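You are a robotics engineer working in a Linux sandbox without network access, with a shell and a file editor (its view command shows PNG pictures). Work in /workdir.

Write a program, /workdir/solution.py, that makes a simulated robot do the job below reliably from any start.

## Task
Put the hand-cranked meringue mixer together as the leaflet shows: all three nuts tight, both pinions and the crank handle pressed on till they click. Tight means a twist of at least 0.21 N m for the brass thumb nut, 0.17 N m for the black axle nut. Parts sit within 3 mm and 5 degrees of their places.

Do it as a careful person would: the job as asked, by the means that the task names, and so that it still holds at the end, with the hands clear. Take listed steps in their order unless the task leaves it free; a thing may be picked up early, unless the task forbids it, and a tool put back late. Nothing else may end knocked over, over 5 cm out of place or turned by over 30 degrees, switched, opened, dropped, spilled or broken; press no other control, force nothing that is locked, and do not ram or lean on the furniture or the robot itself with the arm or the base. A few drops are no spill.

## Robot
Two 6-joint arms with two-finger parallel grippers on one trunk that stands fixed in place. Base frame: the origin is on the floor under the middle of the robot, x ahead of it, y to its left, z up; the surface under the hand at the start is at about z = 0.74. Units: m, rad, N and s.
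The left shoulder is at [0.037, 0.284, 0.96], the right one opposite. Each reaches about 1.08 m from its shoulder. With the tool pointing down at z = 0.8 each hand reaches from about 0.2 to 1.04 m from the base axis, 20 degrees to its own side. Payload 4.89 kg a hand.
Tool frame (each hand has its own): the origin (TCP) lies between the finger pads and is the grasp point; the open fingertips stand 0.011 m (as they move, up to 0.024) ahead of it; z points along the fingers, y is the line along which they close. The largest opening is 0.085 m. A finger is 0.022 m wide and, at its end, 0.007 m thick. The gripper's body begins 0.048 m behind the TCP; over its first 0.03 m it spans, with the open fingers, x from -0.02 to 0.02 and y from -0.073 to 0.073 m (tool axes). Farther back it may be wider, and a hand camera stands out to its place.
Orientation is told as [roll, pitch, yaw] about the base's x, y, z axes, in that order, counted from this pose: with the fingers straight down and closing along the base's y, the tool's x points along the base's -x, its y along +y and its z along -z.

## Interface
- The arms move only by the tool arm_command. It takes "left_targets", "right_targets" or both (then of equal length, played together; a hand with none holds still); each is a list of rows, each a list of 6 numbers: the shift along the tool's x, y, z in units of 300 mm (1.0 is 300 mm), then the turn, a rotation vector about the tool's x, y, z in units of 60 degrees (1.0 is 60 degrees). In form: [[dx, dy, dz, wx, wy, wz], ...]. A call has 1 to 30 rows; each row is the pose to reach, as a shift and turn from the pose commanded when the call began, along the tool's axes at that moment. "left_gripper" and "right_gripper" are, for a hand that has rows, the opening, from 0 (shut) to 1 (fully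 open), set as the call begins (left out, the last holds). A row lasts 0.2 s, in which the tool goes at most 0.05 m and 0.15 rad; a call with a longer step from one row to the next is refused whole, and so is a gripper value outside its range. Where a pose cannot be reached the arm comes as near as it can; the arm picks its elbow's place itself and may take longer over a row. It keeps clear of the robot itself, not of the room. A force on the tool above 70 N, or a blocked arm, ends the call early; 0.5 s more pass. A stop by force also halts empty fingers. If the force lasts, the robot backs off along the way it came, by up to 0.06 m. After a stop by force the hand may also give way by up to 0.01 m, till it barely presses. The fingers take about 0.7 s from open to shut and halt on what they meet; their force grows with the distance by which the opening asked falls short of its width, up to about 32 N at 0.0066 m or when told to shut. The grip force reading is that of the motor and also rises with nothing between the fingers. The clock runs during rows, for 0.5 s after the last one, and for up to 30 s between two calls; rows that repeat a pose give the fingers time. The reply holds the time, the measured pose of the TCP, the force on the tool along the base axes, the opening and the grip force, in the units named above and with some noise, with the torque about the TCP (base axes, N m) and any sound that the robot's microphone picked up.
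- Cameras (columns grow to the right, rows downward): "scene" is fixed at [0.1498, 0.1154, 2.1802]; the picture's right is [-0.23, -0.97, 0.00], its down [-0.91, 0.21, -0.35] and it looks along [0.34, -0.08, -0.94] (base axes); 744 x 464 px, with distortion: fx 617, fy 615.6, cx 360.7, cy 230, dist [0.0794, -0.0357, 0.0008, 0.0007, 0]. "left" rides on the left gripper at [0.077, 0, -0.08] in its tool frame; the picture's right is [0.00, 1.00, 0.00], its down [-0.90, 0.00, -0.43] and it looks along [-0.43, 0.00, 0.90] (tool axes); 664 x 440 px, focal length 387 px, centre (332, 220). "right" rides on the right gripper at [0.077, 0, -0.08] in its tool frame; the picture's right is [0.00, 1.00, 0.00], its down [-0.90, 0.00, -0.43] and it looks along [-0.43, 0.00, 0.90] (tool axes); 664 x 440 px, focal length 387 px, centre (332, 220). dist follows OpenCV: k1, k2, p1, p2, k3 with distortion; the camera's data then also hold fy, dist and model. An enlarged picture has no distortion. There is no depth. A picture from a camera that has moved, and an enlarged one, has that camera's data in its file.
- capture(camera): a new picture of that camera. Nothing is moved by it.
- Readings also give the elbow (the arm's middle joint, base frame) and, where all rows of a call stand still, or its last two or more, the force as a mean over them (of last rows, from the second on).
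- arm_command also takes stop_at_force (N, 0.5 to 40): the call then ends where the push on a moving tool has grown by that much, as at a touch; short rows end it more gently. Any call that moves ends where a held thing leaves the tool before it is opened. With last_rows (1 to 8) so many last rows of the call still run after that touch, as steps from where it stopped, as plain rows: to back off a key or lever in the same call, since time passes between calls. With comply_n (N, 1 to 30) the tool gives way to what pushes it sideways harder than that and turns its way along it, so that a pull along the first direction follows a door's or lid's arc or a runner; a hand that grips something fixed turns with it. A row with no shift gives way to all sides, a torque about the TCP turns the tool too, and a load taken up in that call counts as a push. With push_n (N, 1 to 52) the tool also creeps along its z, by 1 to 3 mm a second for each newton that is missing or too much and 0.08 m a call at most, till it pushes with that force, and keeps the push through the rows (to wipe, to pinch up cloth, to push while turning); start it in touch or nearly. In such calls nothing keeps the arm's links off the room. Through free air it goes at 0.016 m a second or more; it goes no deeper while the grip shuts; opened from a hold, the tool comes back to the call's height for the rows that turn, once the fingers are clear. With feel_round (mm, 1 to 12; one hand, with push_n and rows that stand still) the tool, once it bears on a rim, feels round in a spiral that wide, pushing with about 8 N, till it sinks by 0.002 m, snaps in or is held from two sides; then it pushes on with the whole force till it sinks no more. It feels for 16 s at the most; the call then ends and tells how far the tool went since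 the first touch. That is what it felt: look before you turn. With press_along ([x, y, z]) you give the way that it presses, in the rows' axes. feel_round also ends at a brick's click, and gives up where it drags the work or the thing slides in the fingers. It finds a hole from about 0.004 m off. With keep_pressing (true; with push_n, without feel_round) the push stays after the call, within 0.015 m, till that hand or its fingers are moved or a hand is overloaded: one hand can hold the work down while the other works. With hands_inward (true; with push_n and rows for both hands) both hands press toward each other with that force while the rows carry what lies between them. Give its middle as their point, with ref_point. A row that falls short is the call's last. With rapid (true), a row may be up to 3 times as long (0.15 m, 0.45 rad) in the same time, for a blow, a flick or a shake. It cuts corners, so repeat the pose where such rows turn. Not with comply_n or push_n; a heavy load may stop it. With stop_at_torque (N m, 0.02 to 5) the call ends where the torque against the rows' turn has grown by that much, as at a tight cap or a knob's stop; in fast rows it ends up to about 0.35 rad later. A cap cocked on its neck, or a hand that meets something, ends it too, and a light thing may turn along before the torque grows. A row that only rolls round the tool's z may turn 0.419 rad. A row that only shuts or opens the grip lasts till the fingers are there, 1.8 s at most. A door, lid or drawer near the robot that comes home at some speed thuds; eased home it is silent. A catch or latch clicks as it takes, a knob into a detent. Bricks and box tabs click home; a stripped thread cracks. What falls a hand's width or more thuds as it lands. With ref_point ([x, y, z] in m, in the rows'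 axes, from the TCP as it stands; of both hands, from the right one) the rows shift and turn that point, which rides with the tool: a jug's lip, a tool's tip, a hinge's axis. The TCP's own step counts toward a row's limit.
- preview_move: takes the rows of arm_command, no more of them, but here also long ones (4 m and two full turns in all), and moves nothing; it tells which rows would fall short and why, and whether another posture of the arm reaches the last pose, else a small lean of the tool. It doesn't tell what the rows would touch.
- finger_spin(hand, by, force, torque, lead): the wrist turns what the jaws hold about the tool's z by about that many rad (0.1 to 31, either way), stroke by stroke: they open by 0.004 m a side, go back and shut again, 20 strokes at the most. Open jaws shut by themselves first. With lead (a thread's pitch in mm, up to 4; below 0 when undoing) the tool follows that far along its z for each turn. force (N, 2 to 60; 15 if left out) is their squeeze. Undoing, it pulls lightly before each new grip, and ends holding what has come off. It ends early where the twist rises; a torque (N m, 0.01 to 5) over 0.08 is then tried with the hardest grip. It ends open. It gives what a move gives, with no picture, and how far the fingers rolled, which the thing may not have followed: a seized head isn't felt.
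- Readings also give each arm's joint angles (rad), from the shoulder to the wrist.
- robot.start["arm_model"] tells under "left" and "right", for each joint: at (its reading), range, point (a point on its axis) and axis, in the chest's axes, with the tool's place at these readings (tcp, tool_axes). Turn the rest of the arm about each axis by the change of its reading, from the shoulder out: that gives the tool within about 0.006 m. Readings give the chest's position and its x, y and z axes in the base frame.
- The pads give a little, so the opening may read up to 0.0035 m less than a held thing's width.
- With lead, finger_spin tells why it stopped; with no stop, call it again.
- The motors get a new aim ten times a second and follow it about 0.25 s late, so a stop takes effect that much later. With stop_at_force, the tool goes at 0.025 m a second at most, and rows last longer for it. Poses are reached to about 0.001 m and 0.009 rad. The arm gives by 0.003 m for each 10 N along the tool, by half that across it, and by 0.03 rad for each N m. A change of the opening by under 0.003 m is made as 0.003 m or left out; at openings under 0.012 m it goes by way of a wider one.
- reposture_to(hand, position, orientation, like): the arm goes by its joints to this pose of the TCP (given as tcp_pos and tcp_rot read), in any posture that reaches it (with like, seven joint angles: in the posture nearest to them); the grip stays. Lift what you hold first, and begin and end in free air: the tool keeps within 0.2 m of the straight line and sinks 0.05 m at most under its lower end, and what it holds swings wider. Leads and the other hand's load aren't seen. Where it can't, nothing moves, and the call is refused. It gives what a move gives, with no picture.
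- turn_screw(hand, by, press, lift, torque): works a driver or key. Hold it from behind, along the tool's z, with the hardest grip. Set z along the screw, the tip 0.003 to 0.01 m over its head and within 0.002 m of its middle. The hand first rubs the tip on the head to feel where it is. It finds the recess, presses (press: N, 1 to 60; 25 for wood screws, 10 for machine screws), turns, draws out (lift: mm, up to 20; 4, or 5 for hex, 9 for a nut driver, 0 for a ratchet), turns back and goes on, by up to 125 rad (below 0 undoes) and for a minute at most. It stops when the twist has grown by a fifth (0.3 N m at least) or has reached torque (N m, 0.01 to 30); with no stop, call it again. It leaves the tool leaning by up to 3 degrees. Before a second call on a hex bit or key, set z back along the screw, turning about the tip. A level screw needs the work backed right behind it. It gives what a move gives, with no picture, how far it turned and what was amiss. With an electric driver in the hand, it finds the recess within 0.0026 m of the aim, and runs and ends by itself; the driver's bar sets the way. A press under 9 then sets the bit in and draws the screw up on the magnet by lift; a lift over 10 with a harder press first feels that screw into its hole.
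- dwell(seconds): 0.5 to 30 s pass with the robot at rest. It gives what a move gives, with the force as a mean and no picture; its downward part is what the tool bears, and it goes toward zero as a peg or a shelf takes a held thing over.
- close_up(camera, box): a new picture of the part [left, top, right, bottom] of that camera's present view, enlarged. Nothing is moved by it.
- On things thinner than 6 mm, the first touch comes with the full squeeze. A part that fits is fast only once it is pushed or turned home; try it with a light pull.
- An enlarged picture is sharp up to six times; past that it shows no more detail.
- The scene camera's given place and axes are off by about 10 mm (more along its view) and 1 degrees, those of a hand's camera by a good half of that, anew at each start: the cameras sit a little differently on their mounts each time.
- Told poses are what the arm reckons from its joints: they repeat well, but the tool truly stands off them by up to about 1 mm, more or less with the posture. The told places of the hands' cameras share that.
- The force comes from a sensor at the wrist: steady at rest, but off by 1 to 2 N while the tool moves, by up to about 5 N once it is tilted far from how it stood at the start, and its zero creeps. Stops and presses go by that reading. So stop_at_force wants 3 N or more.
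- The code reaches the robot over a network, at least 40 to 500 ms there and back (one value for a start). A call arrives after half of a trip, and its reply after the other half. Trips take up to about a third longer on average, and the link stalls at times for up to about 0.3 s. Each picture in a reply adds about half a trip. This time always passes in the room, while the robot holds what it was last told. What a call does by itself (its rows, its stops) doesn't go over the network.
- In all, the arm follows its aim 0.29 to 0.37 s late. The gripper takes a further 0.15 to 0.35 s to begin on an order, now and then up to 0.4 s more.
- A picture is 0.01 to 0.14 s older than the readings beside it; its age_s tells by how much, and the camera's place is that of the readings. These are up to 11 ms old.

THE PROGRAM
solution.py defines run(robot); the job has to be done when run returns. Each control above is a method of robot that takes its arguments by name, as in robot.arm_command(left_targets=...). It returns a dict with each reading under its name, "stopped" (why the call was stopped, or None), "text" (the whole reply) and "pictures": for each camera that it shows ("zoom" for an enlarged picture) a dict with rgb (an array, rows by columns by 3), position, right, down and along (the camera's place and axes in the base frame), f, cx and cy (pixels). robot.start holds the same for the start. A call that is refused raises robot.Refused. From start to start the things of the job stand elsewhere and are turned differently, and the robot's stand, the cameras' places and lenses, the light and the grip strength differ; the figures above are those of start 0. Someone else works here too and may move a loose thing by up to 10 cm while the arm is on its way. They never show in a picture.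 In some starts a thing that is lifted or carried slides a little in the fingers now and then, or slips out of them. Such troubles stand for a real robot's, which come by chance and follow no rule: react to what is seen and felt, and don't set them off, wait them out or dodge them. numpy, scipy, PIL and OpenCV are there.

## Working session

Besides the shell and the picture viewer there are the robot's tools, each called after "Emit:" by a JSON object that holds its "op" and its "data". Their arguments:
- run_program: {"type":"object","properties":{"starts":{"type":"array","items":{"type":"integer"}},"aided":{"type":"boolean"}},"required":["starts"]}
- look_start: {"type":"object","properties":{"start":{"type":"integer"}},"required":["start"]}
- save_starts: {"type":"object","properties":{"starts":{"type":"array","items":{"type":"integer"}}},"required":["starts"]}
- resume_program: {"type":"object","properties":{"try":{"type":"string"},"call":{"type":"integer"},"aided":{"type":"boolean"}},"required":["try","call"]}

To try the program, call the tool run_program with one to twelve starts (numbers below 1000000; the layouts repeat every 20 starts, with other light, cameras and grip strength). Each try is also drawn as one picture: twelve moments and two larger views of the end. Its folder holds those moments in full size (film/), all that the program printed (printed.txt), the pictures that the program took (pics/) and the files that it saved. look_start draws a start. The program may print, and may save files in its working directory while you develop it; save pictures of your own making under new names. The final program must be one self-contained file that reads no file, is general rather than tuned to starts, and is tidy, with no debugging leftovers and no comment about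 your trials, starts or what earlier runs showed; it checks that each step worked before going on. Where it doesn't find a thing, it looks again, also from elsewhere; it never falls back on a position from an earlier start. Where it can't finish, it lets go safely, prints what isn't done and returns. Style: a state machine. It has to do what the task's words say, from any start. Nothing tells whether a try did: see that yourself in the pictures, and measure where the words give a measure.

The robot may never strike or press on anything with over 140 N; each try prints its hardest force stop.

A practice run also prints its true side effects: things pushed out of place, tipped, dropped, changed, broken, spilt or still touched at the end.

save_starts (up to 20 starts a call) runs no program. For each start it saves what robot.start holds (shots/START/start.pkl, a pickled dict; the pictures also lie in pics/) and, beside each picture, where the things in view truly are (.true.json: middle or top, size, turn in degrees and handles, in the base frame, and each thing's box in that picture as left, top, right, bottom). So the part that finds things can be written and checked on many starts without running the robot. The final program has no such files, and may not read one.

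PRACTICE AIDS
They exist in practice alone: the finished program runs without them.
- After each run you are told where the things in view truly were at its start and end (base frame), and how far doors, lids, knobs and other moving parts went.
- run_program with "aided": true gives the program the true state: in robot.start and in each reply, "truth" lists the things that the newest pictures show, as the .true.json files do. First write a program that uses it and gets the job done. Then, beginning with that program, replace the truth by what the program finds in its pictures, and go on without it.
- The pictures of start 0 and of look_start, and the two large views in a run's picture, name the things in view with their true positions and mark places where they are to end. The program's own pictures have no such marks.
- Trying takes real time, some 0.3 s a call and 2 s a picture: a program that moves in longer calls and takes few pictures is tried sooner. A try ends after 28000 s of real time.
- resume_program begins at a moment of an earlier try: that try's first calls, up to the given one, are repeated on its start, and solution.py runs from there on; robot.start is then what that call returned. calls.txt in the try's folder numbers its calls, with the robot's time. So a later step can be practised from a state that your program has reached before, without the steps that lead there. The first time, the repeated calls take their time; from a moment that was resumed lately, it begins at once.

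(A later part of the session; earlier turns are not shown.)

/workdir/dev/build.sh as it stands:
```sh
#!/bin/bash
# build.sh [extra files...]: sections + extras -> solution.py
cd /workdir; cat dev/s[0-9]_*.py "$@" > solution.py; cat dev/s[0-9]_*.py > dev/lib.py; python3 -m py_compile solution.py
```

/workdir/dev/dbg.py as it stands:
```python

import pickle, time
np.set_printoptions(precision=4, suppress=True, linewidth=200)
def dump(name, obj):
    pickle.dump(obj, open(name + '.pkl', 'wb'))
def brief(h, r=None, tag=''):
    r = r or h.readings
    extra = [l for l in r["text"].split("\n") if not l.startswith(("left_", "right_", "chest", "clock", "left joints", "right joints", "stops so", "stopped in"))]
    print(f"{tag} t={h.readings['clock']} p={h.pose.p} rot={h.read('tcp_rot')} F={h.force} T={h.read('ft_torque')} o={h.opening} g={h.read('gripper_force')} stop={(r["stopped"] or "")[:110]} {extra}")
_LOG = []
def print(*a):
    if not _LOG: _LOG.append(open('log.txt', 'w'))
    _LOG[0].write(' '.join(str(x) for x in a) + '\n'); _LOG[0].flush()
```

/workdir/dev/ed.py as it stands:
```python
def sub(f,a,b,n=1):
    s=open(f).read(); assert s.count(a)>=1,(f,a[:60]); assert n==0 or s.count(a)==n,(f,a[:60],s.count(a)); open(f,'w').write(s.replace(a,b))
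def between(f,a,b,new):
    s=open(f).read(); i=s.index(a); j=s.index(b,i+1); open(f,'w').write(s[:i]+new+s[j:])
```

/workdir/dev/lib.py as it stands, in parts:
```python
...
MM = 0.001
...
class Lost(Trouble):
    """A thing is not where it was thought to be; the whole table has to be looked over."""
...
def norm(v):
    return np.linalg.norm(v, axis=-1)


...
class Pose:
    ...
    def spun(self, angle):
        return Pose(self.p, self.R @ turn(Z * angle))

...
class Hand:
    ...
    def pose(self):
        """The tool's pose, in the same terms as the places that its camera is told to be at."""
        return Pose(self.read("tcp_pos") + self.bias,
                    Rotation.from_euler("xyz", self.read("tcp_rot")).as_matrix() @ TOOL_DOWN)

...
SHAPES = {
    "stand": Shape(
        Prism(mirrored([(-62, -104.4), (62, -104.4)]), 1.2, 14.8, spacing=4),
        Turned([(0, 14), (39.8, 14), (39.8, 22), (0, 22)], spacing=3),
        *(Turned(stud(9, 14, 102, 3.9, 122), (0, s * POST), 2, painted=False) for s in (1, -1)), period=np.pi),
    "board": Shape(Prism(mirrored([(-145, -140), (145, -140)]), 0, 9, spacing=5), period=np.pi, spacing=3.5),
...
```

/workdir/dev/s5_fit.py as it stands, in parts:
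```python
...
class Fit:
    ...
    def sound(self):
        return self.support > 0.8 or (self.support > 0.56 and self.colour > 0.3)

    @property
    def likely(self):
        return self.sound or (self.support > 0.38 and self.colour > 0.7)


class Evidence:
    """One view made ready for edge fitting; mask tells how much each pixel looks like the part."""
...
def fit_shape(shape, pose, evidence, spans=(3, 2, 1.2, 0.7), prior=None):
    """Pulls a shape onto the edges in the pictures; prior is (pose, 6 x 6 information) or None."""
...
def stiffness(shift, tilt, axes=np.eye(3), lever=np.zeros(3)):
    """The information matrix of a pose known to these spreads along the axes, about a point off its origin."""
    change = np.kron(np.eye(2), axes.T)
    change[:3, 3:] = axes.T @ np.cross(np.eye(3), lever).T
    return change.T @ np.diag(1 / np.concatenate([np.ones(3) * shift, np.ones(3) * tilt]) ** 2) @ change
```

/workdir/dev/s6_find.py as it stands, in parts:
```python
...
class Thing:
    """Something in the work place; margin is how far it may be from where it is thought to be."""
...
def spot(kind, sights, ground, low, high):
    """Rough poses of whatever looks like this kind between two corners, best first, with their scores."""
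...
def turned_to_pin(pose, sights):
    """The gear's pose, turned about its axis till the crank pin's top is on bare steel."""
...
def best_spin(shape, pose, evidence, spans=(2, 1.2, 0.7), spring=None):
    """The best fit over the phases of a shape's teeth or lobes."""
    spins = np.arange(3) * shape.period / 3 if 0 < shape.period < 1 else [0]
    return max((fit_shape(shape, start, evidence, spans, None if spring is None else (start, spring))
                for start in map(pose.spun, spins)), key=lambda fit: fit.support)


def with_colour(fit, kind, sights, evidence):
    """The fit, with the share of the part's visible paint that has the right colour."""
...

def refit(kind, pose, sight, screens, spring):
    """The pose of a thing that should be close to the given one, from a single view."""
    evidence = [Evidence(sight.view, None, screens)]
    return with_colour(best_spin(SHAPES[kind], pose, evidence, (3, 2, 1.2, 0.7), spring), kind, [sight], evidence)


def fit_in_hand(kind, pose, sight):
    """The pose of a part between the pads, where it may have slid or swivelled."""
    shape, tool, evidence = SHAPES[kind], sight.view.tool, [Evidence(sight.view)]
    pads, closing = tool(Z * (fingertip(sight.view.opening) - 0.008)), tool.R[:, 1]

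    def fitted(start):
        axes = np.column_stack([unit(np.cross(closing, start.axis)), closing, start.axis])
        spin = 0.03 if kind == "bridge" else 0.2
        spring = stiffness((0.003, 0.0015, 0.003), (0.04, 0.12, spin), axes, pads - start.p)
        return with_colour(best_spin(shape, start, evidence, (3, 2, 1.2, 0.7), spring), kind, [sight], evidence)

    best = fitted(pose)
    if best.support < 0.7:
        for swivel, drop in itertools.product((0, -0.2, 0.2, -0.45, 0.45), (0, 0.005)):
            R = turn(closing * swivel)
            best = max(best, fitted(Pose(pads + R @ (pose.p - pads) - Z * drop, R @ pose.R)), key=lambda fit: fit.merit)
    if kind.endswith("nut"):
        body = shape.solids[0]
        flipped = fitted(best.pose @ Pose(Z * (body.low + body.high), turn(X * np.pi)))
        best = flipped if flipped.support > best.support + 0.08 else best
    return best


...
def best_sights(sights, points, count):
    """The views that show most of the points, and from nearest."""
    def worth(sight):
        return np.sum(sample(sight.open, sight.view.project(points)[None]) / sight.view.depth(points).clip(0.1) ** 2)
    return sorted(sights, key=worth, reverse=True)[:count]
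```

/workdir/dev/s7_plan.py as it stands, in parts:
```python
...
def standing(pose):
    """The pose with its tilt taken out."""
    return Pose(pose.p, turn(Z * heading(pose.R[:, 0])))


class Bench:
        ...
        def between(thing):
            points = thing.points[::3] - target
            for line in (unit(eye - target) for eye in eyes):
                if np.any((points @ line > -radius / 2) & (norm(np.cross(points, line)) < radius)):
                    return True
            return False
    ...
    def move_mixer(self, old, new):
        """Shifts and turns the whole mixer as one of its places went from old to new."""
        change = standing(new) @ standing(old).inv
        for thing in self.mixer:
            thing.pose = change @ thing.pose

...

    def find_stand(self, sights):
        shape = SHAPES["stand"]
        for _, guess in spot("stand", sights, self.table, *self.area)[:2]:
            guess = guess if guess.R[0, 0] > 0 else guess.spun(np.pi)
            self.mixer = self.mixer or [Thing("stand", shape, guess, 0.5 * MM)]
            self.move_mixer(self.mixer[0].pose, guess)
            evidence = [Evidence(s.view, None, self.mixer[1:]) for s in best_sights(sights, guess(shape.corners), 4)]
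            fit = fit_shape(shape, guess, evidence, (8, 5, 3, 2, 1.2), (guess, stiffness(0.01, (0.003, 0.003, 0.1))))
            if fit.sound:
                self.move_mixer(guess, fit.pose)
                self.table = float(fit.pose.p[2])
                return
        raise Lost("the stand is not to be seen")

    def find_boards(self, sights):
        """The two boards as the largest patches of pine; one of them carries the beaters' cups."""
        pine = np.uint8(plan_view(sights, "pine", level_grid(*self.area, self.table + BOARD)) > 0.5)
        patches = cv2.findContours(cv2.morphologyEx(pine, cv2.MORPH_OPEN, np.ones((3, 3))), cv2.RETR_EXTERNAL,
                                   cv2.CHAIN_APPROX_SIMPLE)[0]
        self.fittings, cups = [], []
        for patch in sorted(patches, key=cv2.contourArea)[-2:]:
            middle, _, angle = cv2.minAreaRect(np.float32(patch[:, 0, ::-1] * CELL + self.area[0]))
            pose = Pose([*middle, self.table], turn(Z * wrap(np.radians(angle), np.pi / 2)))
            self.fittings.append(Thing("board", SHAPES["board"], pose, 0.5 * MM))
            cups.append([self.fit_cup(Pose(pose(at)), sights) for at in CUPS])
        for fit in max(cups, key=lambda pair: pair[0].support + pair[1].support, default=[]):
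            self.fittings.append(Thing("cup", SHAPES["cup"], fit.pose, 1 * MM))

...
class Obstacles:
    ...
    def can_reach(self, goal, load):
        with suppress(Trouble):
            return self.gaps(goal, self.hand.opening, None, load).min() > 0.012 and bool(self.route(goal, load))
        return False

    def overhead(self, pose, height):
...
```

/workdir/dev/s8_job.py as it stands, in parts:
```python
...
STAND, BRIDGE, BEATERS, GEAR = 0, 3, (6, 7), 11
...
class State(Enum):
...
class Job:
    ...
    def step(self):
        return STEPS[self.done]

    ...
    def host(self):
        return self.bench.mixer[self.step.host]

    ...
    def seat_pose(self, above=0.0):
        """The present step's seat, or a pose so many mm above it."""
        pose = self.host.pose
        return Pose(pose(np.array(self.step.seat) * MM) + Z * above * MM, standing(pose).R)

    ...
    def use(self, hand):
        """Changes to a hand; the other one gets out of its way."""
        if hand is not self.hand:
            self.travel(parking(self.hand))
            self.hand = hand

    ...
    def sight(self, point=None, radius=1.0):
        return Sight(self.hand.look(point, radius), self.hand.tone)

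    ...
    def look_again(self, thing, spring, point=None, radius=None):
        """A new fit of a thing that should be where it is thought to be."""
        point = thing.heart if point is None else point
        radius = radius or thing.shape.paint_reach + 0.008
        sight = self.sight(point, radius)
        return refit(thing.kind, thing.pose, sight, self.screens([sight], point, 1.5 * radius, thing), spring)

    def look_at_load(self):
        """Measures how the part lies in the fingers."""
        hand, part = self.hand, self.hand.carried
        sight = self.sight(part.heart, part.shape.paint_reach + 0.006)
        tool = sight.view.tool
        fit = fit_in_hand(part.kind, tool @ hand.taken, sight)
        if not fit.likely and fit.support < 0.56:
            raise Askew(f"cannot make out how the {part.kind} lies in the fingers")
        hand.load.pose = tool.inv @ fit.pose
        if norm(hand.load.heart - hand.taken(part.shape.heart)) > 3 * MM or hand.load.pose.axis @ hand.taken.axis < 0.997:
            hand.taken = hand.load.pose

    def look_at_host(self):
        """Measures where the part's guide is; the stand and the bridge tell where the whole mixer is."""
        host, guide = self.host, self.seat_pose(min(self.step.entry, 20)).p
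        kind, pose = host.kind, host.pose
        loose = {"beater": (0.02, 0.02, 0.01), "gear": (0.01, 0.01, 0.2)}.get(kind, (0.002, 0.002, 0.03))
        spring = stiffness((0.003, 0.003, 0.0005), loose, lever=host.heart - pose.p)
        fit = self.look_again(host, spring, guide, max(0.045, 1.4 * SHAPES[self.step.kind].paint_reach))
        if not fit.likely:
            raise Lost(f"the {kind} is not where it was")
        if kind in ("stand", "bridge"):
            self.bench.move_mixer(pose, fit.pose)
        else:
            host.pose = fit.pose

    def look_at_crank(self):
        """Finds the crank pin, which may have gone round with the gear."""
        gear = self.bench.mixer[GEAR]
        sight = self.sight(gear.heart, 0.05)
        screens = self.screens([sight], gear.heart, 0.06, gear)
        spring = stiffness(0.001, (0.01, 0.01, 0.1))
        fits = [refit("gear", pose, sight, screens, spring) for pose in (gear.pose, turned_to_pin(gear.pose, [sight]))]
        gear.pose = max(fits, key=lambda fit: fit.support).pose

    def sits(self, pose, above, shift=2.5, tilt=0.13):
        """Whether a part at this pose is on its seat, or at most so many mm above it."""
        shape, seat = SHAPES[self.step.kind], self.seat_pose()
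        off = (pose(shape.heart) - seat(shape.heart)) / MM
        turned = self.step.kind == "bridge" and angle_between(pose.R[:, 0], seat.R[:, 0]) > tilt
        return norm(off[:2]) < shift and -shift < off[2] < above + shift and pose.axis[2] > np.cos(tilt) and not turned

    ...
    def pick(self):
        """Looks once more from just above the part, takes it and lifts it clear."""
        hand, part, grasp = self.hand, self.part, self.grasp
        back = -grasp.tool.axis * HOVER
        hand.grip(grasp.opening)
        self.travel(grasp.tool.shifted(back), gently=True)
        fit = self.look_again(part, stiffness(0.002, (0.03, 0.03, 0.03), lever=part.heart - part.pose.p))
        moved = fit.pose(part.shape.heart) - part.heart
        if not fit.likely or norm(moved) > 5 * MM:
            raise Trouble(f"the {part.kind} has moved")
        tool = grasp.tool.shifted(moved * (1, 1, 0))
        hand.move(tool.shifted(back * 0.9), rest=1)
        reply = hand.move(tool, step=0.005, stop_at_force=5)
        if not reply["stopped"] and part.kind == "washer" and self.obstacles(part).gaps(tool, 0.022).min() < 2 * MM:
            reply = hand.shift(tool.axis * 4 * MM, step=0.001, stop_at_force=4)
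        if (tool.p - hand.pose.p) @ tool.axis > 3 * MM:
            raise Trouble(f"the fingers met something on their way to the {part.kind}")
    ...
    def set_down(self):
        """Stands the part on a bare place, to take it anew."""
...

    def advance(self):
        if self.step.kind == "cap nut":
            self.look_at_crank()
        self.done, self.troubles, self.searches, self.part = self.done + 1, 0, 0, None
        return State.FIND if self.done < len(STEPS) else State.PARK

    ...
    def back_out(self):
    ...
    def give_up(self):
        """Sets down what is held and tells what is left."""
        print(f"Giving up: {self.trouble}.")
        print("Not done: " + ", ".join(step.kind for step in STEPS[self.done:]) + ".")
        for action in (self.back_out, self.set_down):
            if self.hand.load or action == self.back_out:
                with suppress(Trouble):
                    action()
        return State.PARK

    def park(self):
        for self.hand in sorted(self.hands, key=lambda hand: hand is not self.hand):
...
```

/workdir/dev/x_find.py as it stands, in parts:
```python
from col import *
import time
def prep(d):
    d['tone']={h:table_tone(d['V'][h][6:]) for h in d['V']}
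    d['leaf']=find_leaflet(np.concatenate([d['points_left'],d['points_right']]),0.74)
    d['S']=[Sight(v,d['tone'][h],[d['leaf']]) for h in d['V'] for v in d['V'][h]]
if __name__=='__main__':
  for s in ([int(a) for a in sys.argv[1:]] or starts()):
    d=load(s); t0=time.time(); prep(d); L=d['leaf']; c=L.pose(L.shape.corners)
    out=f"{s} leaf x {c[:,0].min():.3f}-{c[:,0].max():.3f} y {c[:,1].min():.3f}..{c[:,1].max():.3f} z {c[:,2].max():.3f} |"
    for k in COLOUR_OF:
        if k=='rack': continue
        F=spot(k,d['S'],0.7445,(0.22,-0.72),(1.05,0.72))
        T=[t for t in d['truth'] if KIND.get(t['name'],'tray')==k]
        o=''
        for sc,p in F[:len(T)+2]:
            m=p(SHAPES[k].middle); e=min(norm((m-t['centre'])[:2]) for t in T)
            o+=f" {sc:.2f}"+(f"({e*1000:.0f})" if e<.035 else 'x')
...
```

View /workdir/v/a.png

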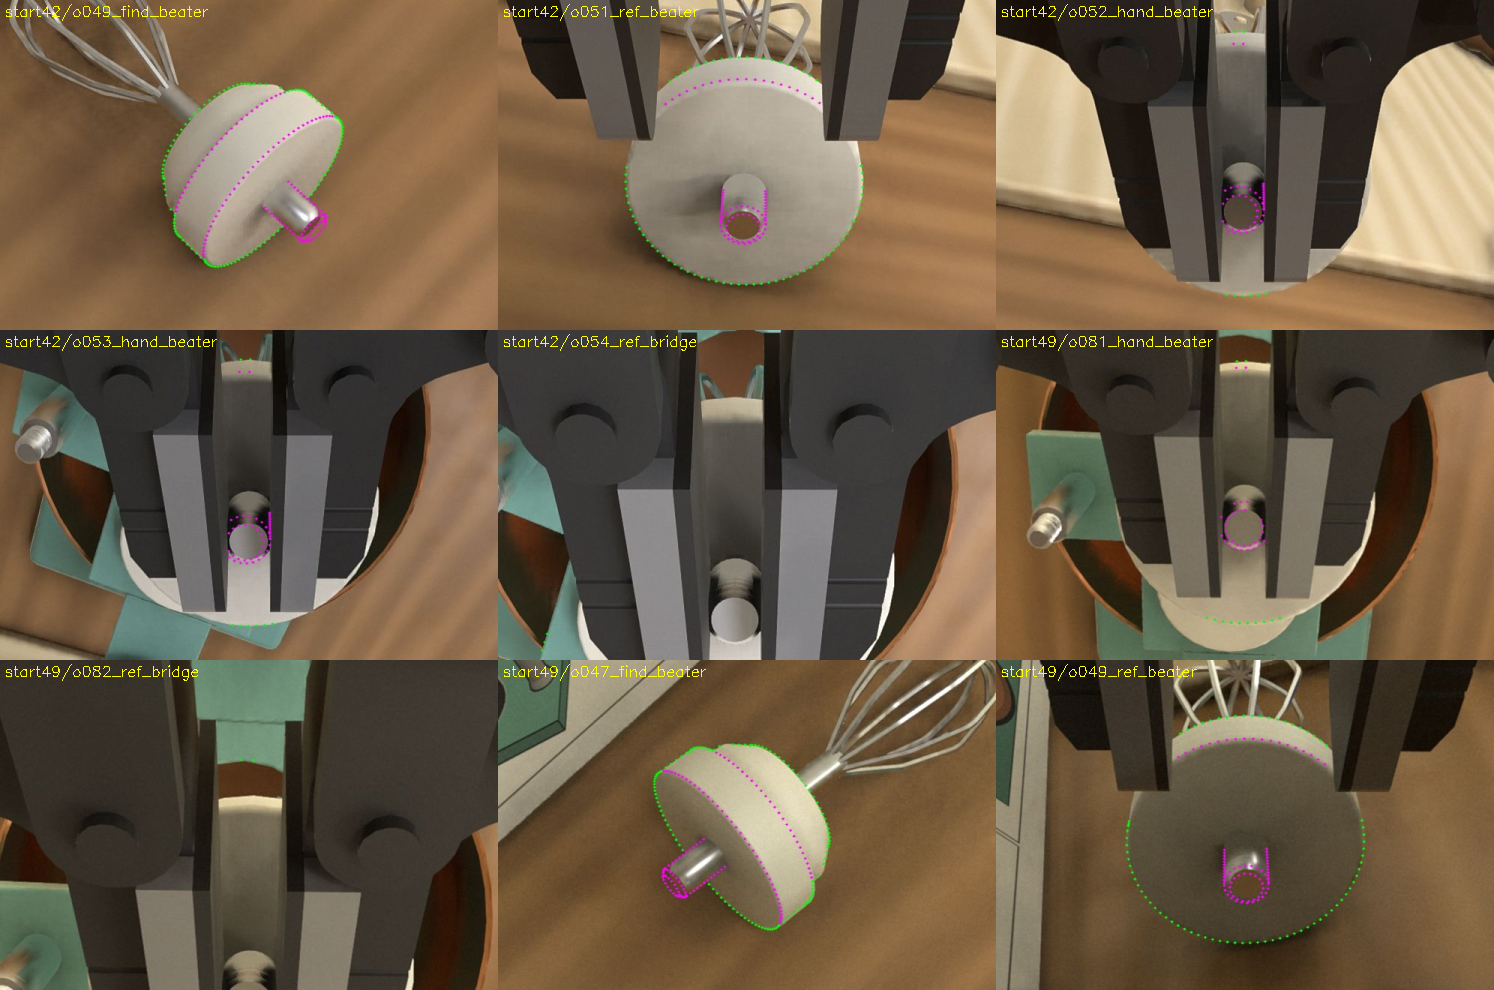

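```bash
cd /workdir && sed -n 150,200p runs/013_start42/log.txt | cut -c1-420; cat dev/s3_shape.py | sed -n 1,170p
```

```text
    o061_hand_beater s=0.67 c=0.56 n=57 d=[-2.3, -0.1, 4.3] r=[0.3, 1.5, 0.0] heart=[-26.8, 0.7, 42.0] pitch=52.3 o=0.008
    o062_ref_bridge s=0.00 c=0.60 n=1 d=[0.0, 0.0, 0.0] r=[0.0, 0.0, 0.0]
  !! Lost the bridge is not where it was
[1359s #407] RECOVER beater (6) right
Trying again: the bridge is not where it was.
[1362s #408] SURVEY beater (6) right
  !! Lost the stand is not to be seen
[1444s #446] RECOVER beater (6) left
Trying again: the stand is not to be seen.
[1444s #446] SURVEY beater (6) left
    table 0.74 [[0.2, -0.79], [1.08, 0.62]] [[-0.2, 0.1, 0.1], [-0.1, 0.1, 0.6]] stand [655.0, -120.3, 740.0] -0.2 [('gear', [579.1, -498.4]), ('beater', [1063.5, 405.7]), ('handle', [839.3, -531.9]), ('pinion', [836.9, -240.6]), ('pinion', [708.5, -413.5]), ('cap nut', [875.6, -438.2]), ('spacer', [857.7, -379.7]), ('washer', [745.3, -364.4])]
[1539s #487] CARRY beater (6) right
    o063_hand_beater s=0.63 c=0.35 n=81 d=[0.6, 0.3, 7.2] r=[-0.5, 10.9, 0.1] heart=[-26.1, 1.0, 49.2] pitch=41.4 o=0.008
    o064_ref_bridge s=0.00 c=0.60 n=1 d=[0.0, 0.0, 0.0] r=[0.0, 0.0, 0.0]
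  !! Lost the bridge is not where it was
[1578s #491] RECOVER beater (6) right
Trying again: the bridge is not where it was.
[1581s #492] GIVE_UP beater (6) right
Giving up: the bridge is not where it was.
Not done: beater, pinion, pinion, spacer, gear, washer, cap nut, handle.
[1581s #492] SET_DOWN beater (6) right
    o065_hand_beater s=0.57 c=0.54 n=80 d=[-3.4, -0.0, 3.9] r=[-0.1, -0.1, 0.0] heart=[-29.5, 1.0, 53.0] pitch=41.5 o=0.008
    #497 arm_command {'stop_at_force': 4} p=[472.7, -279.9, 858.0] F=[0.4, -1.6, 1.0] o=0.008   load=[-195.3, -134.9, -51.7]
[1599s #499] PARK beater (6) right

# ---------------------------------------------------------------- shapes

def circle(radius, count=48, at=(0, 0)):
    angles = np.arange(count) * 2 * np.pi / count
    return np.stack([at[0] + radius * np.cos(angles), at[1] + radius * np.sin(angles)], 1)


def lobed(outer, inner, count):
    angles = np.arange(count * 6) * np.pi / 3 / count
    radii = (outer + inner) / 2 + (outer - inner) / 2 * np.cos(count * angles)
    return circle(1, count * 6) * radii[:, None]


def toothed(tip, root, count, tip_width, root_width):
    tooth = np.array([[root, -root_width / 2], [tip, -tip_width / 2], [tip, tip_width / 2], [root, root_width / 2]])
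    return np.concatenate([tooth @ turn(Z * 2 * np.pi * k / count)[:2, :2].T for k in range(count)])


def lift(flat, height):
    return np.column_stack([flat, np.broadcast_to(height, len(flat))])


class Region:
    """A flat outline with holes, as a fine raster for inside tests."""

    CELL = 0.1 * MM

    def __init__(self, loops):
        self.origin = loops[0].min(0) - 2 * self.CELL
        cells = [np.round((loop - self.origin) / self.CELL).astype(np.int32) for loop in loops]
        self.raster = np.zeros(cells[0].max(0)[::-1] + 3, np.uint8)
        cv2.fillPoly(self.raster, cells, 1)

    def contains(self, u, v):
        column = np.clip((u - self.origin[0]) / self.CELL + 0.5, 0, self.raster.shape[1] - 1).astype(int)
        row = np.clip((v - self.origin[1]) / self.CELL + 0.5, 0, self.raster.shape[0] - 1).astype(int)
        return self.raster[row, column] > 0


def along_loop(loop, spacing):
    """Evenly spaced points on a counter-clockwise loop, with their tangents and outward normals."""
    sides = np.roll(loop, -1, 0) - loop
    ends = np.cumsum(norm(sides))
    stations = (np.arange(int(ends[-1] / spacing)) + 0.5) * spacing
    side = np.searchsorted(ends, stations)
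    tangents = unit(sides)[side]
    points = loop[side] + sides[side] - tangents * (ends[side] - stations)[:, None]
    return points, tangents, tangents[:, ::-1] * (1, -1)


class Prism:
    """An upright extrusion of an outline with holes (mm)."""

    def __init__(self, outline, low, high, holes=(), spacing=1.0, painted=True):
        loops = [np.array(outline, float) * MM] + [np.array(hole, float)[::-1] * MM for hole in holes]
        self.low, self.high, self.painted = low * MM, high * MM, painted
        self.region, self.loop = Region(loops), loops[0]
        points, tangents, normals = (np.concatenate(c) for c in zip(*(along_loop(l, spacing * MM) for l in loops)))
        self.creases = [np.concatenate(c) for c in zip(*(
            (lift(points, z), lift(tangents, 0), unit(lift(normals, up)))
            for z, up in ((self.low, -1), (self.high, 1))))]
        hull = cv2.convexHull((self.loop / MM).astype(np.float32))[:, 0] * MM
        hull = hull[::max(1, len(hull) // 32)]
        self.corners = np.concatenate([lift(hull, self.low), lift(hull, self.high)])
        self.heights = np.linspace(self.low, self.high, int((high - low) / spacing) + 2)[1:-1]

    def contains(self, q):
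        return (q[..., 2] > self.low) & (q[..., 2] < self.high) & self.region.contains(q[..., 0], q[..., 1])

    def surface(self, spacing):
        rim = along_loop(self.loop, spacing)[0]
        low, high = self.loop.min(0), self.loop.max(0)
        face = np.mgrid[low[0]:high[0]:spacing, low[1]:high[1]:spacing].reshape(2, -1).T
        face = face[self.region.contains(*face.T)]
        heights = np.linspace(self.low, self.high, int((self.high - self.low) / spacing) + 2)
        return np.concatenate([lift(rim, z) for z in heights] + [lift(face, z) for z in (self.low, self.high)])

    def edges(self, eye):
        sight = unit(self.loop - eye[:2])
        across = unit(-eye[:2])[::-1] * (1, -1)
        rims = [(lift(np.tile(self.loop[np.argmax(sight @ across * s)], (len(self.heights), 1)), self.heights),
                 np.tile(Z, (len(self.heights), 1)), np.tile([*across * s, 0], (len(self.heights), 1))) for s in (1, -1)]
        return [np.concatenate(c) for c in zip(self.creases, *rims)]


class Turned:
    """A body of revolution from its counter-clockwise (radius, height) profile (mm)."""

    def __init__(self, profile, at=(0, 0), spacing=1.0, painted=True):
        loop = np.array(profile, float) * MM
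        self.loop, self.at, self.painted = loop, np.array([*at, 0.0]) * MM, painted
        self.region = Region([np.where(loop[:, :1] > 0, loop, loop - (MM, 0))])
        points, tangents, normals = along_loop(loop, spacing * MM)
        outer = (points[:, 0] > 0) & (normals[:, 0] > 0.1)
        self.flank = points[outer], tangents[outer], normals[outer]
        after = unit(np.roll(loop, -1, 0) - loop)
        creases = [(np.zeros((0, 3)),) * 3]
        for (radius, z), a, b in zip(loop, np.roll(after, 1, 0), after):
            if radius > 0 and a[0] * b[1] - a[1] * b[0] > 0.62:
                ring, out = circle(1, max(12, int(2 * np.pi * radius / spacing / MM))), unit(a - b)
                creases.append((lift(ring * radius, z) + self.at, lift(ring[:, ::-1] * (-1, 1), 0),
                                lift(ring * out[0], out[1])))
        self.creases = [np.concatenate(c) for c in zip(*creases)]
        hull = cv2.convexHull((loop / MM).astype(np.float32))[:, 0] * MM
        self.corners = np.concatenate([lift(circle(r, 24), z) for r, z in hull if r > 0]) + self.at

    def contains(self, q):
        return self.region.contains(np.hypot(q[..., 0] - self.at[0], q[..., 1] - self.at[1]), q[..., 2])

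    def surface(self, spacing):
        profile = np.concatenate([along_loop(self.loop, spacing)[0], self.loop])
        return np.concatenate([lift(circle(r, int(2 * np.pi * r / spacing) + 1), z) for r, z in profile]) + self.at

    def edges(self, eye):
        eye = eye - self.at
        points, tangents, normals = self.flank
        cosine = (points[:, 0] - (eye[2] - points[:, 1]) * normals[:, 1] / normals[:, 0]) / max(norm(eye[:2]), 1e-6)
        seen = np.abs(cosine) < 0.98
        rims = []
        for s in (1, -1):
            angles = heading(eye) + s * np.arccos(cosine[seen])
            ring = np.stack([np.cos(angles), np.sin(angles)], 1)
            point, tangent, normal = (lift(ring * v[seen, :1], v[seen, 1]) for v in self.flank)
            rims.append((point + self.at, unit(np.cross(normal, point - eye)), normal))
        return [np.concatenate(c) for c in zip(self.creases, *rims)]


class Shape:
    """Solids that make up a thing, with envelopes for its wiry bits; the origin is the middle of its underside."""

    def __init__(self, *solids, period=0.0, envelopes=(), spacing=2.5):
        self.solids, self.period = solids, period
        self.corners = np.concatenate([s.corners for s in (*solids, *envelopes)])
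        self.low, self.high = self.corners.min(0), self.corners.max(0)
        self.height = self.high[2]
        self.middle = Z * self.height / 2
        self.reach = float(norm(self.corners - self.middle).max())
        self.skin = np.concatenate([s.surface(spacing * MM) for s in (*solids, *envelopes)])
        self.paint = np.concatenate([s.surface(spacing * MM) for s in solids if s.painted])
        self.heart = Z * self.paint[:, 2].mean()
        self.paint_reach = float(norm(self.paint - self.heart).max())

    def contains(self, points):
        near = np.all((points > self.low - 0.5 * MM) & (points < self.high + 0.5 * MM), -1)
        inside = np.zeros(near.shape, bool)
        inside[near] = np.any([s.contains(points[near]) for s in self.solids], 0)
        return inside

    def blocks(self, points, rays, count=48, crowding=1.7):
        """Whether rays that leave the points run into this shape; the probes crowd at the rays' starts."""
        start = np.maximum(np.sum((self.middle - points) * rays, 1) - self.reach, 0)
        steps = 0.2 * MM + 2 * self.reach * np.linspace(0, 1, count) ** crowding
        return self.contains(points[:, None] + rays[:, None] * (start[:, None] + steps)[..., None]).any(1)

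    def edges(self, eye):
        """The edges seen from eye: points, tangents, normals, and which bound the painted outline."""
        found = [(*e, np.full(len(e[0]), s.painted)) for s in self.solids for e in [s.edges(eye)]]
        points, tangents, normals, painted = (np.concatenate(c) for c in zip(*found))
        off = points + normals * 0.3 * MM
        rays = unit(eye - off)
        seen = ~self.blocks(off, rays)
        outward = unit(np.cross(tangents, rays))
        outward *= np.sign(np.sum(outward * normals, 1))[:, None]
        outline = ~self.blocks((points + outward * 0.4 * MM)[seen], -rays[seen]) & painted[seen]
        return points[seen], tangents[seen], outward[seen], outline
```

```bash
cd /workdir && for r in 013_start40 013_start45 013_start47 013_start55; do echo $r; awk '/CARRY/{c=1;k=$4" "$5} /SEAT|SET_DOWN/{c=0} c&&/_ref_/{print k,$1,$2,$3,$4}' runs/$r/log.txt | awk '{printf "%s | ", $0} END{print ""}' | sed 's/o[0-9]*_ref_//g' | cut -c1-1200; done; grep -A32 "FIND handle" runs/013_start45/log.txt | cut -c1-200 | head -50
```

```text
013_start40
ring (0) stand s=0.72 c=0.86 n=226 | bowl (1) stand s=0.87 c=0.76 n=236 | bridge (2) stand s=0.80 c=0.83 n=331 | thumb nut stand s=0.92 c=0.78 n=73 | thumb nut stand s=0.74 c=0.76 n=76 | beater (5) bridge s=0.87 c=0.84 n=216 | beater (6) bridge s=0.87 c=0.87 n=176 | pinion (7) beater s=0.87 c=0.89 n=131 | pinion (8) beater s=0.91 c=0.89 n=128 | spacer (9) bridge s=0.88 c=0.93 n=205 | gear (10) bridge s=0.90 c=0.92 n=65 | washer (11) bridge s=0.80 c=0.82 n=93 | cap nut bridge s=0.83 c=0.82 n=51 | handle (13) gear s=0.92 c=0.38 n=94 | 
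013_start45
ring (0) stand s=0.56 c=0.94 n=112 | bowl (1) stand s=0.55 c=0.87 n=154 | bridge (2) stand s=0.75 c=0.81 n=325 | thumb nut stand s=0.77 c=0.79 n=69 | thumb nut stand s=0.78 c=0.77 n=77 | thumb nut stand s=0.97 c=0.91 n=34 | beater (5) bridge s=0.85 c=0.86 n=215 | beater (6) bridge s=0.88 c=0.90 n=176 | pinion (7) beater s=0.85 c=0.92 n=139 | pinion (8) beater s=0.84 c=0.92 n=136 | spacer (9) bridge s=0.84 c=0.67 n=183 | gear (10) bridge s=0.84 c=0.82 n=95 | washer (11) bridge s=0.70 c=0.88 n=100 | cap nut bridge s=0.90 c=0.92 n=40 | handle (13) gear s=0.80 c=0.88 n=214 | 
013_start47
ring (0) stand s=0.64 c=0.93 n=105 | ring (0) stand s=0.65 c=0.94 n=103 | bowl (1) stand s=0.66 c=0.90 n=110 | bridge (2) stand s=0.83 c=0.67 n=284 | thumb nut stand s=0.76 c=0.90 n=76 | thumb nut stand s=0.74 c=0.94 n=66 | beater (5) bridge s=0.85 c=0.86 n=219 | beater (6) bridge s=0.82 c=0.89 n=175 | pinion (7) beater s=0.88 c=0.89 n=124 | pinion (8) beater s=0.89 c=0.89 n=121 | spacer (9) bridge s=0.89 c=0.82 n=194 | gear (10) bridge s=0.92 c=0.82 n=72 | washer (11) bridge s=0.83 c=0.89 n=91 | cap nut bridge s=0.85 c=0.88 n=54 | handle (13) gear s=0.84 c=0.90 n=181 | 
013_start55
ring (0) stand s=0.71 c=0.95 n=110 | ring (0) stand s=0.69 c=0.92 n=113 | bowl (1) stand s=0.61 c=0.88 n=171 | bridge (2) stand s=0.73 c=0.80 n=349 | bridge (2) stand s=0.70 c=0.80 n=332 | thumb nut stand s=0.82 c=0.90 n=88 | thumb nut stand s=0.89 c=0.72 n=83 | beater (5) bridge s=0.87 c=0.87 n=220 | beater (6) bridge s=0.84 c=0.90 n=177 | pinion (7) beater s=0.81 c=0.82 n=35 | pinion (7) beater s=0.85 c=0.72 n=35 | pinion (8) beater s=0.90 c=0.89 n=138 | spacer (9) bridge s=0.89 c=0.93 n=203 | gear (10) bridge s=0.93 c=0.77 n=93 | washer (11) bridge s=0.80 c=0.95 n=102 | cap nut bridge s=0.90 c=0.92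 n=48 | handle (13) gear s=0.60 c=0.40 n=144 | 
[1472s #414] FIND handle (13) right
    o110_find_handle s=0.89 c=0.68 n=355 at=[705.5, -374.0, 760.1] tilt=84 d=[-0.5, 0.1, 0.5]
    grasp right pitch=72 lean=12 yaw=155 h=[45.5, 3.0] o=0.0365 cpu=14
[1484s #419] PICK handle (13) right
    o112_ref_handle s=0.93 c=0.51 n=136 d=[0.3, 0.0, -0.0] r=[0.1, 0.3, 0.1]
    #426 arm_command {'stop_at_force': 5} p=[725.8, -383.1, 783.2] F=[1.0, -0.8, -0.2] o=0.0363  
    o113_hand_handle s=0.97 c=0.37 n=113 d=[0.4, 0.4, -1.9] r=[-0.9, -0.2, -0.2] heart=[-14.6, 0.4, 24.6] pitch=72.3 o=0.0228
[1520s #429] CARRY handle (13) right
[1520s #429] SET_DOWN handle (13) right
    o114_hand_handle s=0.97 c=0.27 n=113 d=[0.3, 0.4, -1.7] r=[-1.0, -0.2, -0.1] heart=[-14.7, 0.4, 24.8] pitch=72.3 o=0.0228
    #434 arm_command {'stop_at_force': 4} p=[604.9, -307.2, 801.5] F=[0.3, -2.0, 0.4] o=0.0228 stopped in row 7 (right hand): the force on the tool changed by as muc  load=[-122.4, -289.6, -123.4]
[1538s #436] FIND handle (13) right
    o115_find_handle s=0.89 c=0.37 n=240 at=[587.3, -299.9, 776.9] tilt=0 d=[-0.0, -0.2, -1.2]
    grasp right pitch=0 lean=0 yaw=0 h=[45.5, 8.5] o=0.0365 cpu=1
[1549s #441] PICK handle (13) right
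    o117_ref_handle s=0.91 c=0.38 n=118 d=[-0.2, 0.2, -0.1] r=[0.0, 0.1, 0.0]
    #446 arm_command {'stop_at_force': 5} p=[586.9, -299.7, 809.5] F=[1.6, 0.8, 0.4] o=0.0363  
    o118_hand_handle s=0.97 c=0.36 n=121 d=[0.9, -0.2, -1.2] r=[0.6, -0.0, -0.1] heart=[0.7, -0.0, 29.4] pitch=0.1 o=0.0228
[1566s #449] CARRY handle (13) right
    o119_hand_handle s=0.83 c=0.53 n=121 d=[0.5, -0.3, -0.6] r=[0.6, 0.1, -0.0] heart=[0.2, -0.1, 30.1] pitch=-0.0 o=0.0228
    o120_ref_gear s=0.80 c=0.88 n=214 d=[0.0, 0.4, -0.1] r=[-0.1, 0.0, -0.1]
[1576s #453] SEAT handle (13) right
    #456 arm_command {'stop_at_force': 4} p=[710.3, -9.7, 932.9] F=[0.5, 0.5, 1.2] o=0.0228 stopped in row 10 (right hand): the force on the tool changed by as mu  load=[0.6, 0.2, -0.4]
[1587s #458] CHECK handle (13) right
    o121_ref_handle s=0.81 c=0.50 n=120 d=[-0.1, 0.4, 0.3] r=[0.7, 0.4, 0.0]
[1587s #459] PRESS handle (13) right
    #463 arm_command {'stop_at_force': 4} p=[710.1, -9.2, 952.4] F=[1.3, 0.2, 1.5] o=0.0 stopped in row 10 (right hand): the force on the tool changed by as mu 
    #464 arm_command {'push_n': 12} p=[710.1, -9.0, 951.5] F=[0.9, 0.2, 11.1] o=0.0  
    #465 arm_command {'push_n': 20} p=[711.4, -9.0, 950.5] F=[0.9, -1.2, 20.6] o=0.0  ['heard: snap']
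    o122_ref_gear s=0.92 c=0.88 n=148 d=[-0.3, 0.0, -0.0] r=[-0.1, 0.0, -0.5]
    o123_ref_handle s=0.77 c=0.60 n=68 d=[0.0, 0.4, -0.4] r=[-0.3, -0.0, -0.0]
[1605s #470] ADVANCE handle (13) right
[1605s #470] PARK handle (14) right
The mixer is assembled.
```

```bash
cd /workdir/dev && mkdir -p old2 && cp s[0-9]_*.py old2/ && cat > a.py <<'EOF'
from ed import *
sub('s5_fit.py','''        return self.support > 0.8 or (self.support > 0.56 and self.colour > 0.3)

    @property
    def likely(self):
        return self.sound or (self.support > 0.38 and self.colour > 0.7)
''','''        return self.support > 0.56 and self.support + 0.8 * self.colour > 0.8

    @property
    def likely(self):
        return self.sound or (self.support > 0.38 and self.colour > 0.7)

    @property
    def as_expected(self):
        """Good enough for a thing that was known to be there, which shade may have robbed of its colour."""
        return self.likely or self.support > 0.56
''')
between('s6_find.py','def refit(','def fit_in_hand','''def refit(kind, pose, sight, screens, spring):
    """The pose of a thing that should be close to the given one, from a single view; the gear may have gone round."""
    evidence = [Evidence(sight.view, None, screens)]
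    fit = best_spin(SHAPES[kind], pose, evidence, (3, 2, 1.2, 0.7), spring)
    if kind == "gear":
        turned = best_spin(SHAPES[kind], turned_to_pin(fit.pose, [sight]), evidence, (2, 1.2, 0.7), spring)
        fit = turned if turned.support > fit.support + 0.02 else fit
    return with_colour(fit, kind, [sight], evidence)


''')
between('s7_plan.py','    def find_stand(','    def find_boards','''    def find_stand(self, sights):
        """Finds the stand where it was or where its colour shows; the rest of the mixer goes along with it."""
        shape, fits = SHAPES["stand"], []
        spotted = [pose for _, pose in spot("stand", sights, self.table, *self.area)[:2]]
        for guess in [thing.pose for thing in self.mixer[:1]] + [p if p.R[0, 0] > 0 else p.spun(np.pi) for p in spotted]:
            change = standing(guess) @ standing(self.mixer[0].pose).inv if self.mixer else None
            screens = [Thing(t.kind, t.shape, change @ t.pose) for t in self.mixer[1:]]
            evidence = [Evidence(s.view, None, screens) for s in best_sights(sights, guess(shape.corners), 4)]
            prior = guess, stiffness(0.01, (0.003, 0.003, 0.1))
            fits.append(fit_shape(shape, guess, evidence, (8, 5, 3, 2, 1.2), prior))
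        fit = max(fits, key=lambda f: f.merit, default=None)
        if fit is None or fit.support < 0.5:
            raise Lost("the stand is not to be seen")
        self.mixer = self.mixer or [Thing("stand", shape, standing(fit.pose), 0.5 * MM)]
        self.move_mixer(self.mixer[0].pose, fit.pose)
        self.table = float(fit.pose.p[2])

''')
sub('s8_job.py','''        if not fit.likely and fit.support < 0.56:
''','''        if not fit.as_expected:
''')
between('s8_job.py','    def look_at_host(','    def sits(','''    def look_at_host(self):
        """Measures where the part's guide is; where the fingers hide it, the mixer's frame tells."""
        guide, mixer = self.seat_pose(min(self.step.entry, 20)).p, self.bench.mixer
        frame = mixer[BRIDGE if self.done >= BRIDGE else STAND]
        for thing, point, radius in ((self.host, guide, max(0.045, 1.4 * SHAPES[self.step.kind].paint_reach)),
                                     (frame, frame.heart, 0.115)):
            loose = {"beater": (0.02, 0.02, 0.01), "gear": (0.01, 0.01, 0.2)}.get(thing.kind, (0.002, 0.002, 0.03))
            spring = stiffness((0.003, 0.003, 0.0005), loose, lever=thing.heart - thing.pose.p)
            fit = self.look_again(thing, spring, point, radius)
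            if fit.as_expected and fit.count > 30:
                if thing.kind in ("stand", "bridge"):
                    self.bench.move_mixer(thing.pose, fit.pose)
                else:
                    thing.pose = fit.pose
                return
        raise Lost(f"the {self.host.kind} is not where it was")

''')
sub('s8_job.py','''            self.look_at_crank()
''','''            gear = self.bench.mixer[GEAR]
            gear.pose = self.look_again(gear, stiffness(0.001, (0.01, 0.01, 0.1))).pose
''')
sub('s8_job.py','''    def advance(self):
''','''    def advance(self):
        """Goes on to the next step; the crank pin may have gone round with the cap nut."""
''')
sub('s8_job.py','''        if not fit.likely or norm(moved) > 5 * MM:''','''        if not fit.as_expected or norm(moved) > 5 * MM:''')
sub('s8_job.py','''        if not fit.likely:
            self.bench.loose.append''','''        if not fit.as_expected:
            self.bench.loose.append''')
sub('s8_job.py','''        with suppress(Trouble):
            self.back_out()
        if isinstance''','''        with suppress(Trouble):
            self.back_out()
        self.use(next((hand for hand in self.hands if hand.load), self.hand))
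        if isinstance''')
EOF
python3 a.py && grep -n "look_at_crank" s*.py; cd .. && dev/build.sh && cat dev/x_stock.py | head -40
```

```text
from x_find import *
from multiprocessing import Pool
WANT=['ring','bowl','bridge','thumb nut','thumb nut','beater','beater','pinion','pinion','spacer','gear','washer','cap nut','handle']
def one(s):
    d=load(s); prep(d); t0=time.time(); B=Bench(0.74); B.leaflet=d['leaf']; B.find_edges(d['S']); B.take_stock(d['S'],WANT,0.756); o=f'{s} {time.time()-t0:.0f}s table {B.table:.4f} bare {len(B.bare)} {B.area.round(2).tolist()}'
    for t in d['truth']:
        if t['name']=='leaflet': continue
        k=KIND.get(t['name'],'board'); C=[x for x in B.things if x.kind==k]
        if not C: o+=f' MISS {k}'; continue
        mid=lambda x:x.pose((x.shape.low+x.shape.high)/2)
        x=min(C,key=lambda x:norm(mid(x)-t['centre'])); e=norm((mid(x)-t['centre'])[:2 if k=='board' else 3])*1000; a=np.degrees(angle_between(x.pose.axis,Z))
        da=abs(a-t['tilt']) if k not in('pinion','spacer','washer') else abs(min(a,180-a)-min(t['tilt'],180-t['tilt']))
        if e>4 or da>15: o+=f" | {k} {e:.0f}mm {a:.0f}/{t['tilt']}"
    bs=[b for b in B.fittings if b.kind=='board']; cups=[b for b in B.fittings if b.kind=='cup']; b=min(bs,key=lambda b:b.pose.p[1])
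    if max(norm((c.pose.p-b.pose.p)[:2]-w) for c,w in zip(cups,CUPS[:,:2]))>0.02: o+=' CUPS?'
    pickle.dump((B,d['arm_model'],d['readings'],d['mount']),open(f'/tmp/bench{s}.pkl','wb'))
    return o
if __name__=='__main__':
    cv2.setNumThreads(1)
    print('\n'.join(Pool(2).map(one,[int(a) for a in sys.argv[1:]] or starts())))
```

```bash
cd /workdir/dev && cat > a.py <<'EOF'
from ed import *
sub('s8_job.py','''        guide, mixer = self.seat_pose(min(self.step.entry, 20)).p, self.bench.mixer
        frame = mixer[BRIDGE if self.done >= BRIDGE else STAND]
''','''        guide, frame = self.seat_pose(min(self.step.entry, 20)).p, self.bench.mixer[min(self.step.host, BRIDGE)]
''')
between('s8_job.py','        for action in (self.back_out, self.set_down)','        return State.PARK\n\n    def park','''        with suppress(Trouble):
            self.back_out()
        for hand in self.hands:
            if hand.load:
                with suppress(Trouble):
                    self.use(hand)
                    self.set_down()
''')
EOF
python3 a.py; cd .. && dev/build.sh && cd dev && timeout 560 python3 x_stock.py 2>&1 | cut -c1-170
```

```text
20 26s table 0.7398 bare 518 [[0.2, -0.72], [1.03, 0.76]] | beater 7mm 12/0 | pinion 5mm 52/40
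21 30s table 0.7394 bare 543 [[0.2, -0.78], [1.03, 0.67]] | cap nut 3mm 18/0
22 27s table 0.7396 bare 620 [[0.2, -0.78], [1.08, 0.62]]
23 23s table 0.7398 bare 437 [[0.2, -0.76], [0.99, 0.72]] | washer 2mm 162/0
24 25s table 0.7395 bare 489 [[0.2, -0.76], [0.99, 0.72]]
25 26s table 0.7402 bare 531 [[0.2, -0.76], [1.03, 0.72]] | spacer 3mm 70/90
26 26s table 0.7403 bare 506 [[0.2, -0.66], [0.99, 0.76]]
27 23s table 0.7396 bare 513 [[0.2, -0.76], [1.03, 0.72]]
29 27s table 0.7404 bare 541 [[0.2, -0.72], [1.04, 0.76]] | pinion 5mm 3/0 | cap nut 6mm 46/87
30 22s table 0.7393 bare 511 [[0.2, -0.78], [0.99, 0.62]] | cap nut 3mm 17/0 | handle 16mm 79/84
32 28s table 0.7392 bare 497 [[0.2, -0.76], [0.99, 0.72]] | beater 9mm 18/0
33 28s table 0.7407 bare 598 [[0.2, -0.78], [1.08, 0.68]] | thumb nut 4mm 24/0 | pinion 9mm 105/0 | cap nut 2mm 33/0
34 25s table 0.7409 bare 508 [[0.2, -0.76], [0.99, 0.72]] | cap nut 2mm 19/0
35 24s table 0.7386 bare 512 [[0.2, -0.78], [1.04, 0.68]]
36 29s table 0.7401 bare 545 [[0.2, -0.71], [1.03, 0.76]]
37 29s table 0.7391 bare 439 [[0.2, -0.66], [0.99, 0.79]] | bowl 5mm 2/0 | washer 3mm 20/0 | cap nut 2mm 24/0
```

```bash
cd /workdir && dev/build.sh dev/dbg.py dev/trace.py
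```

```text
(no output)
```

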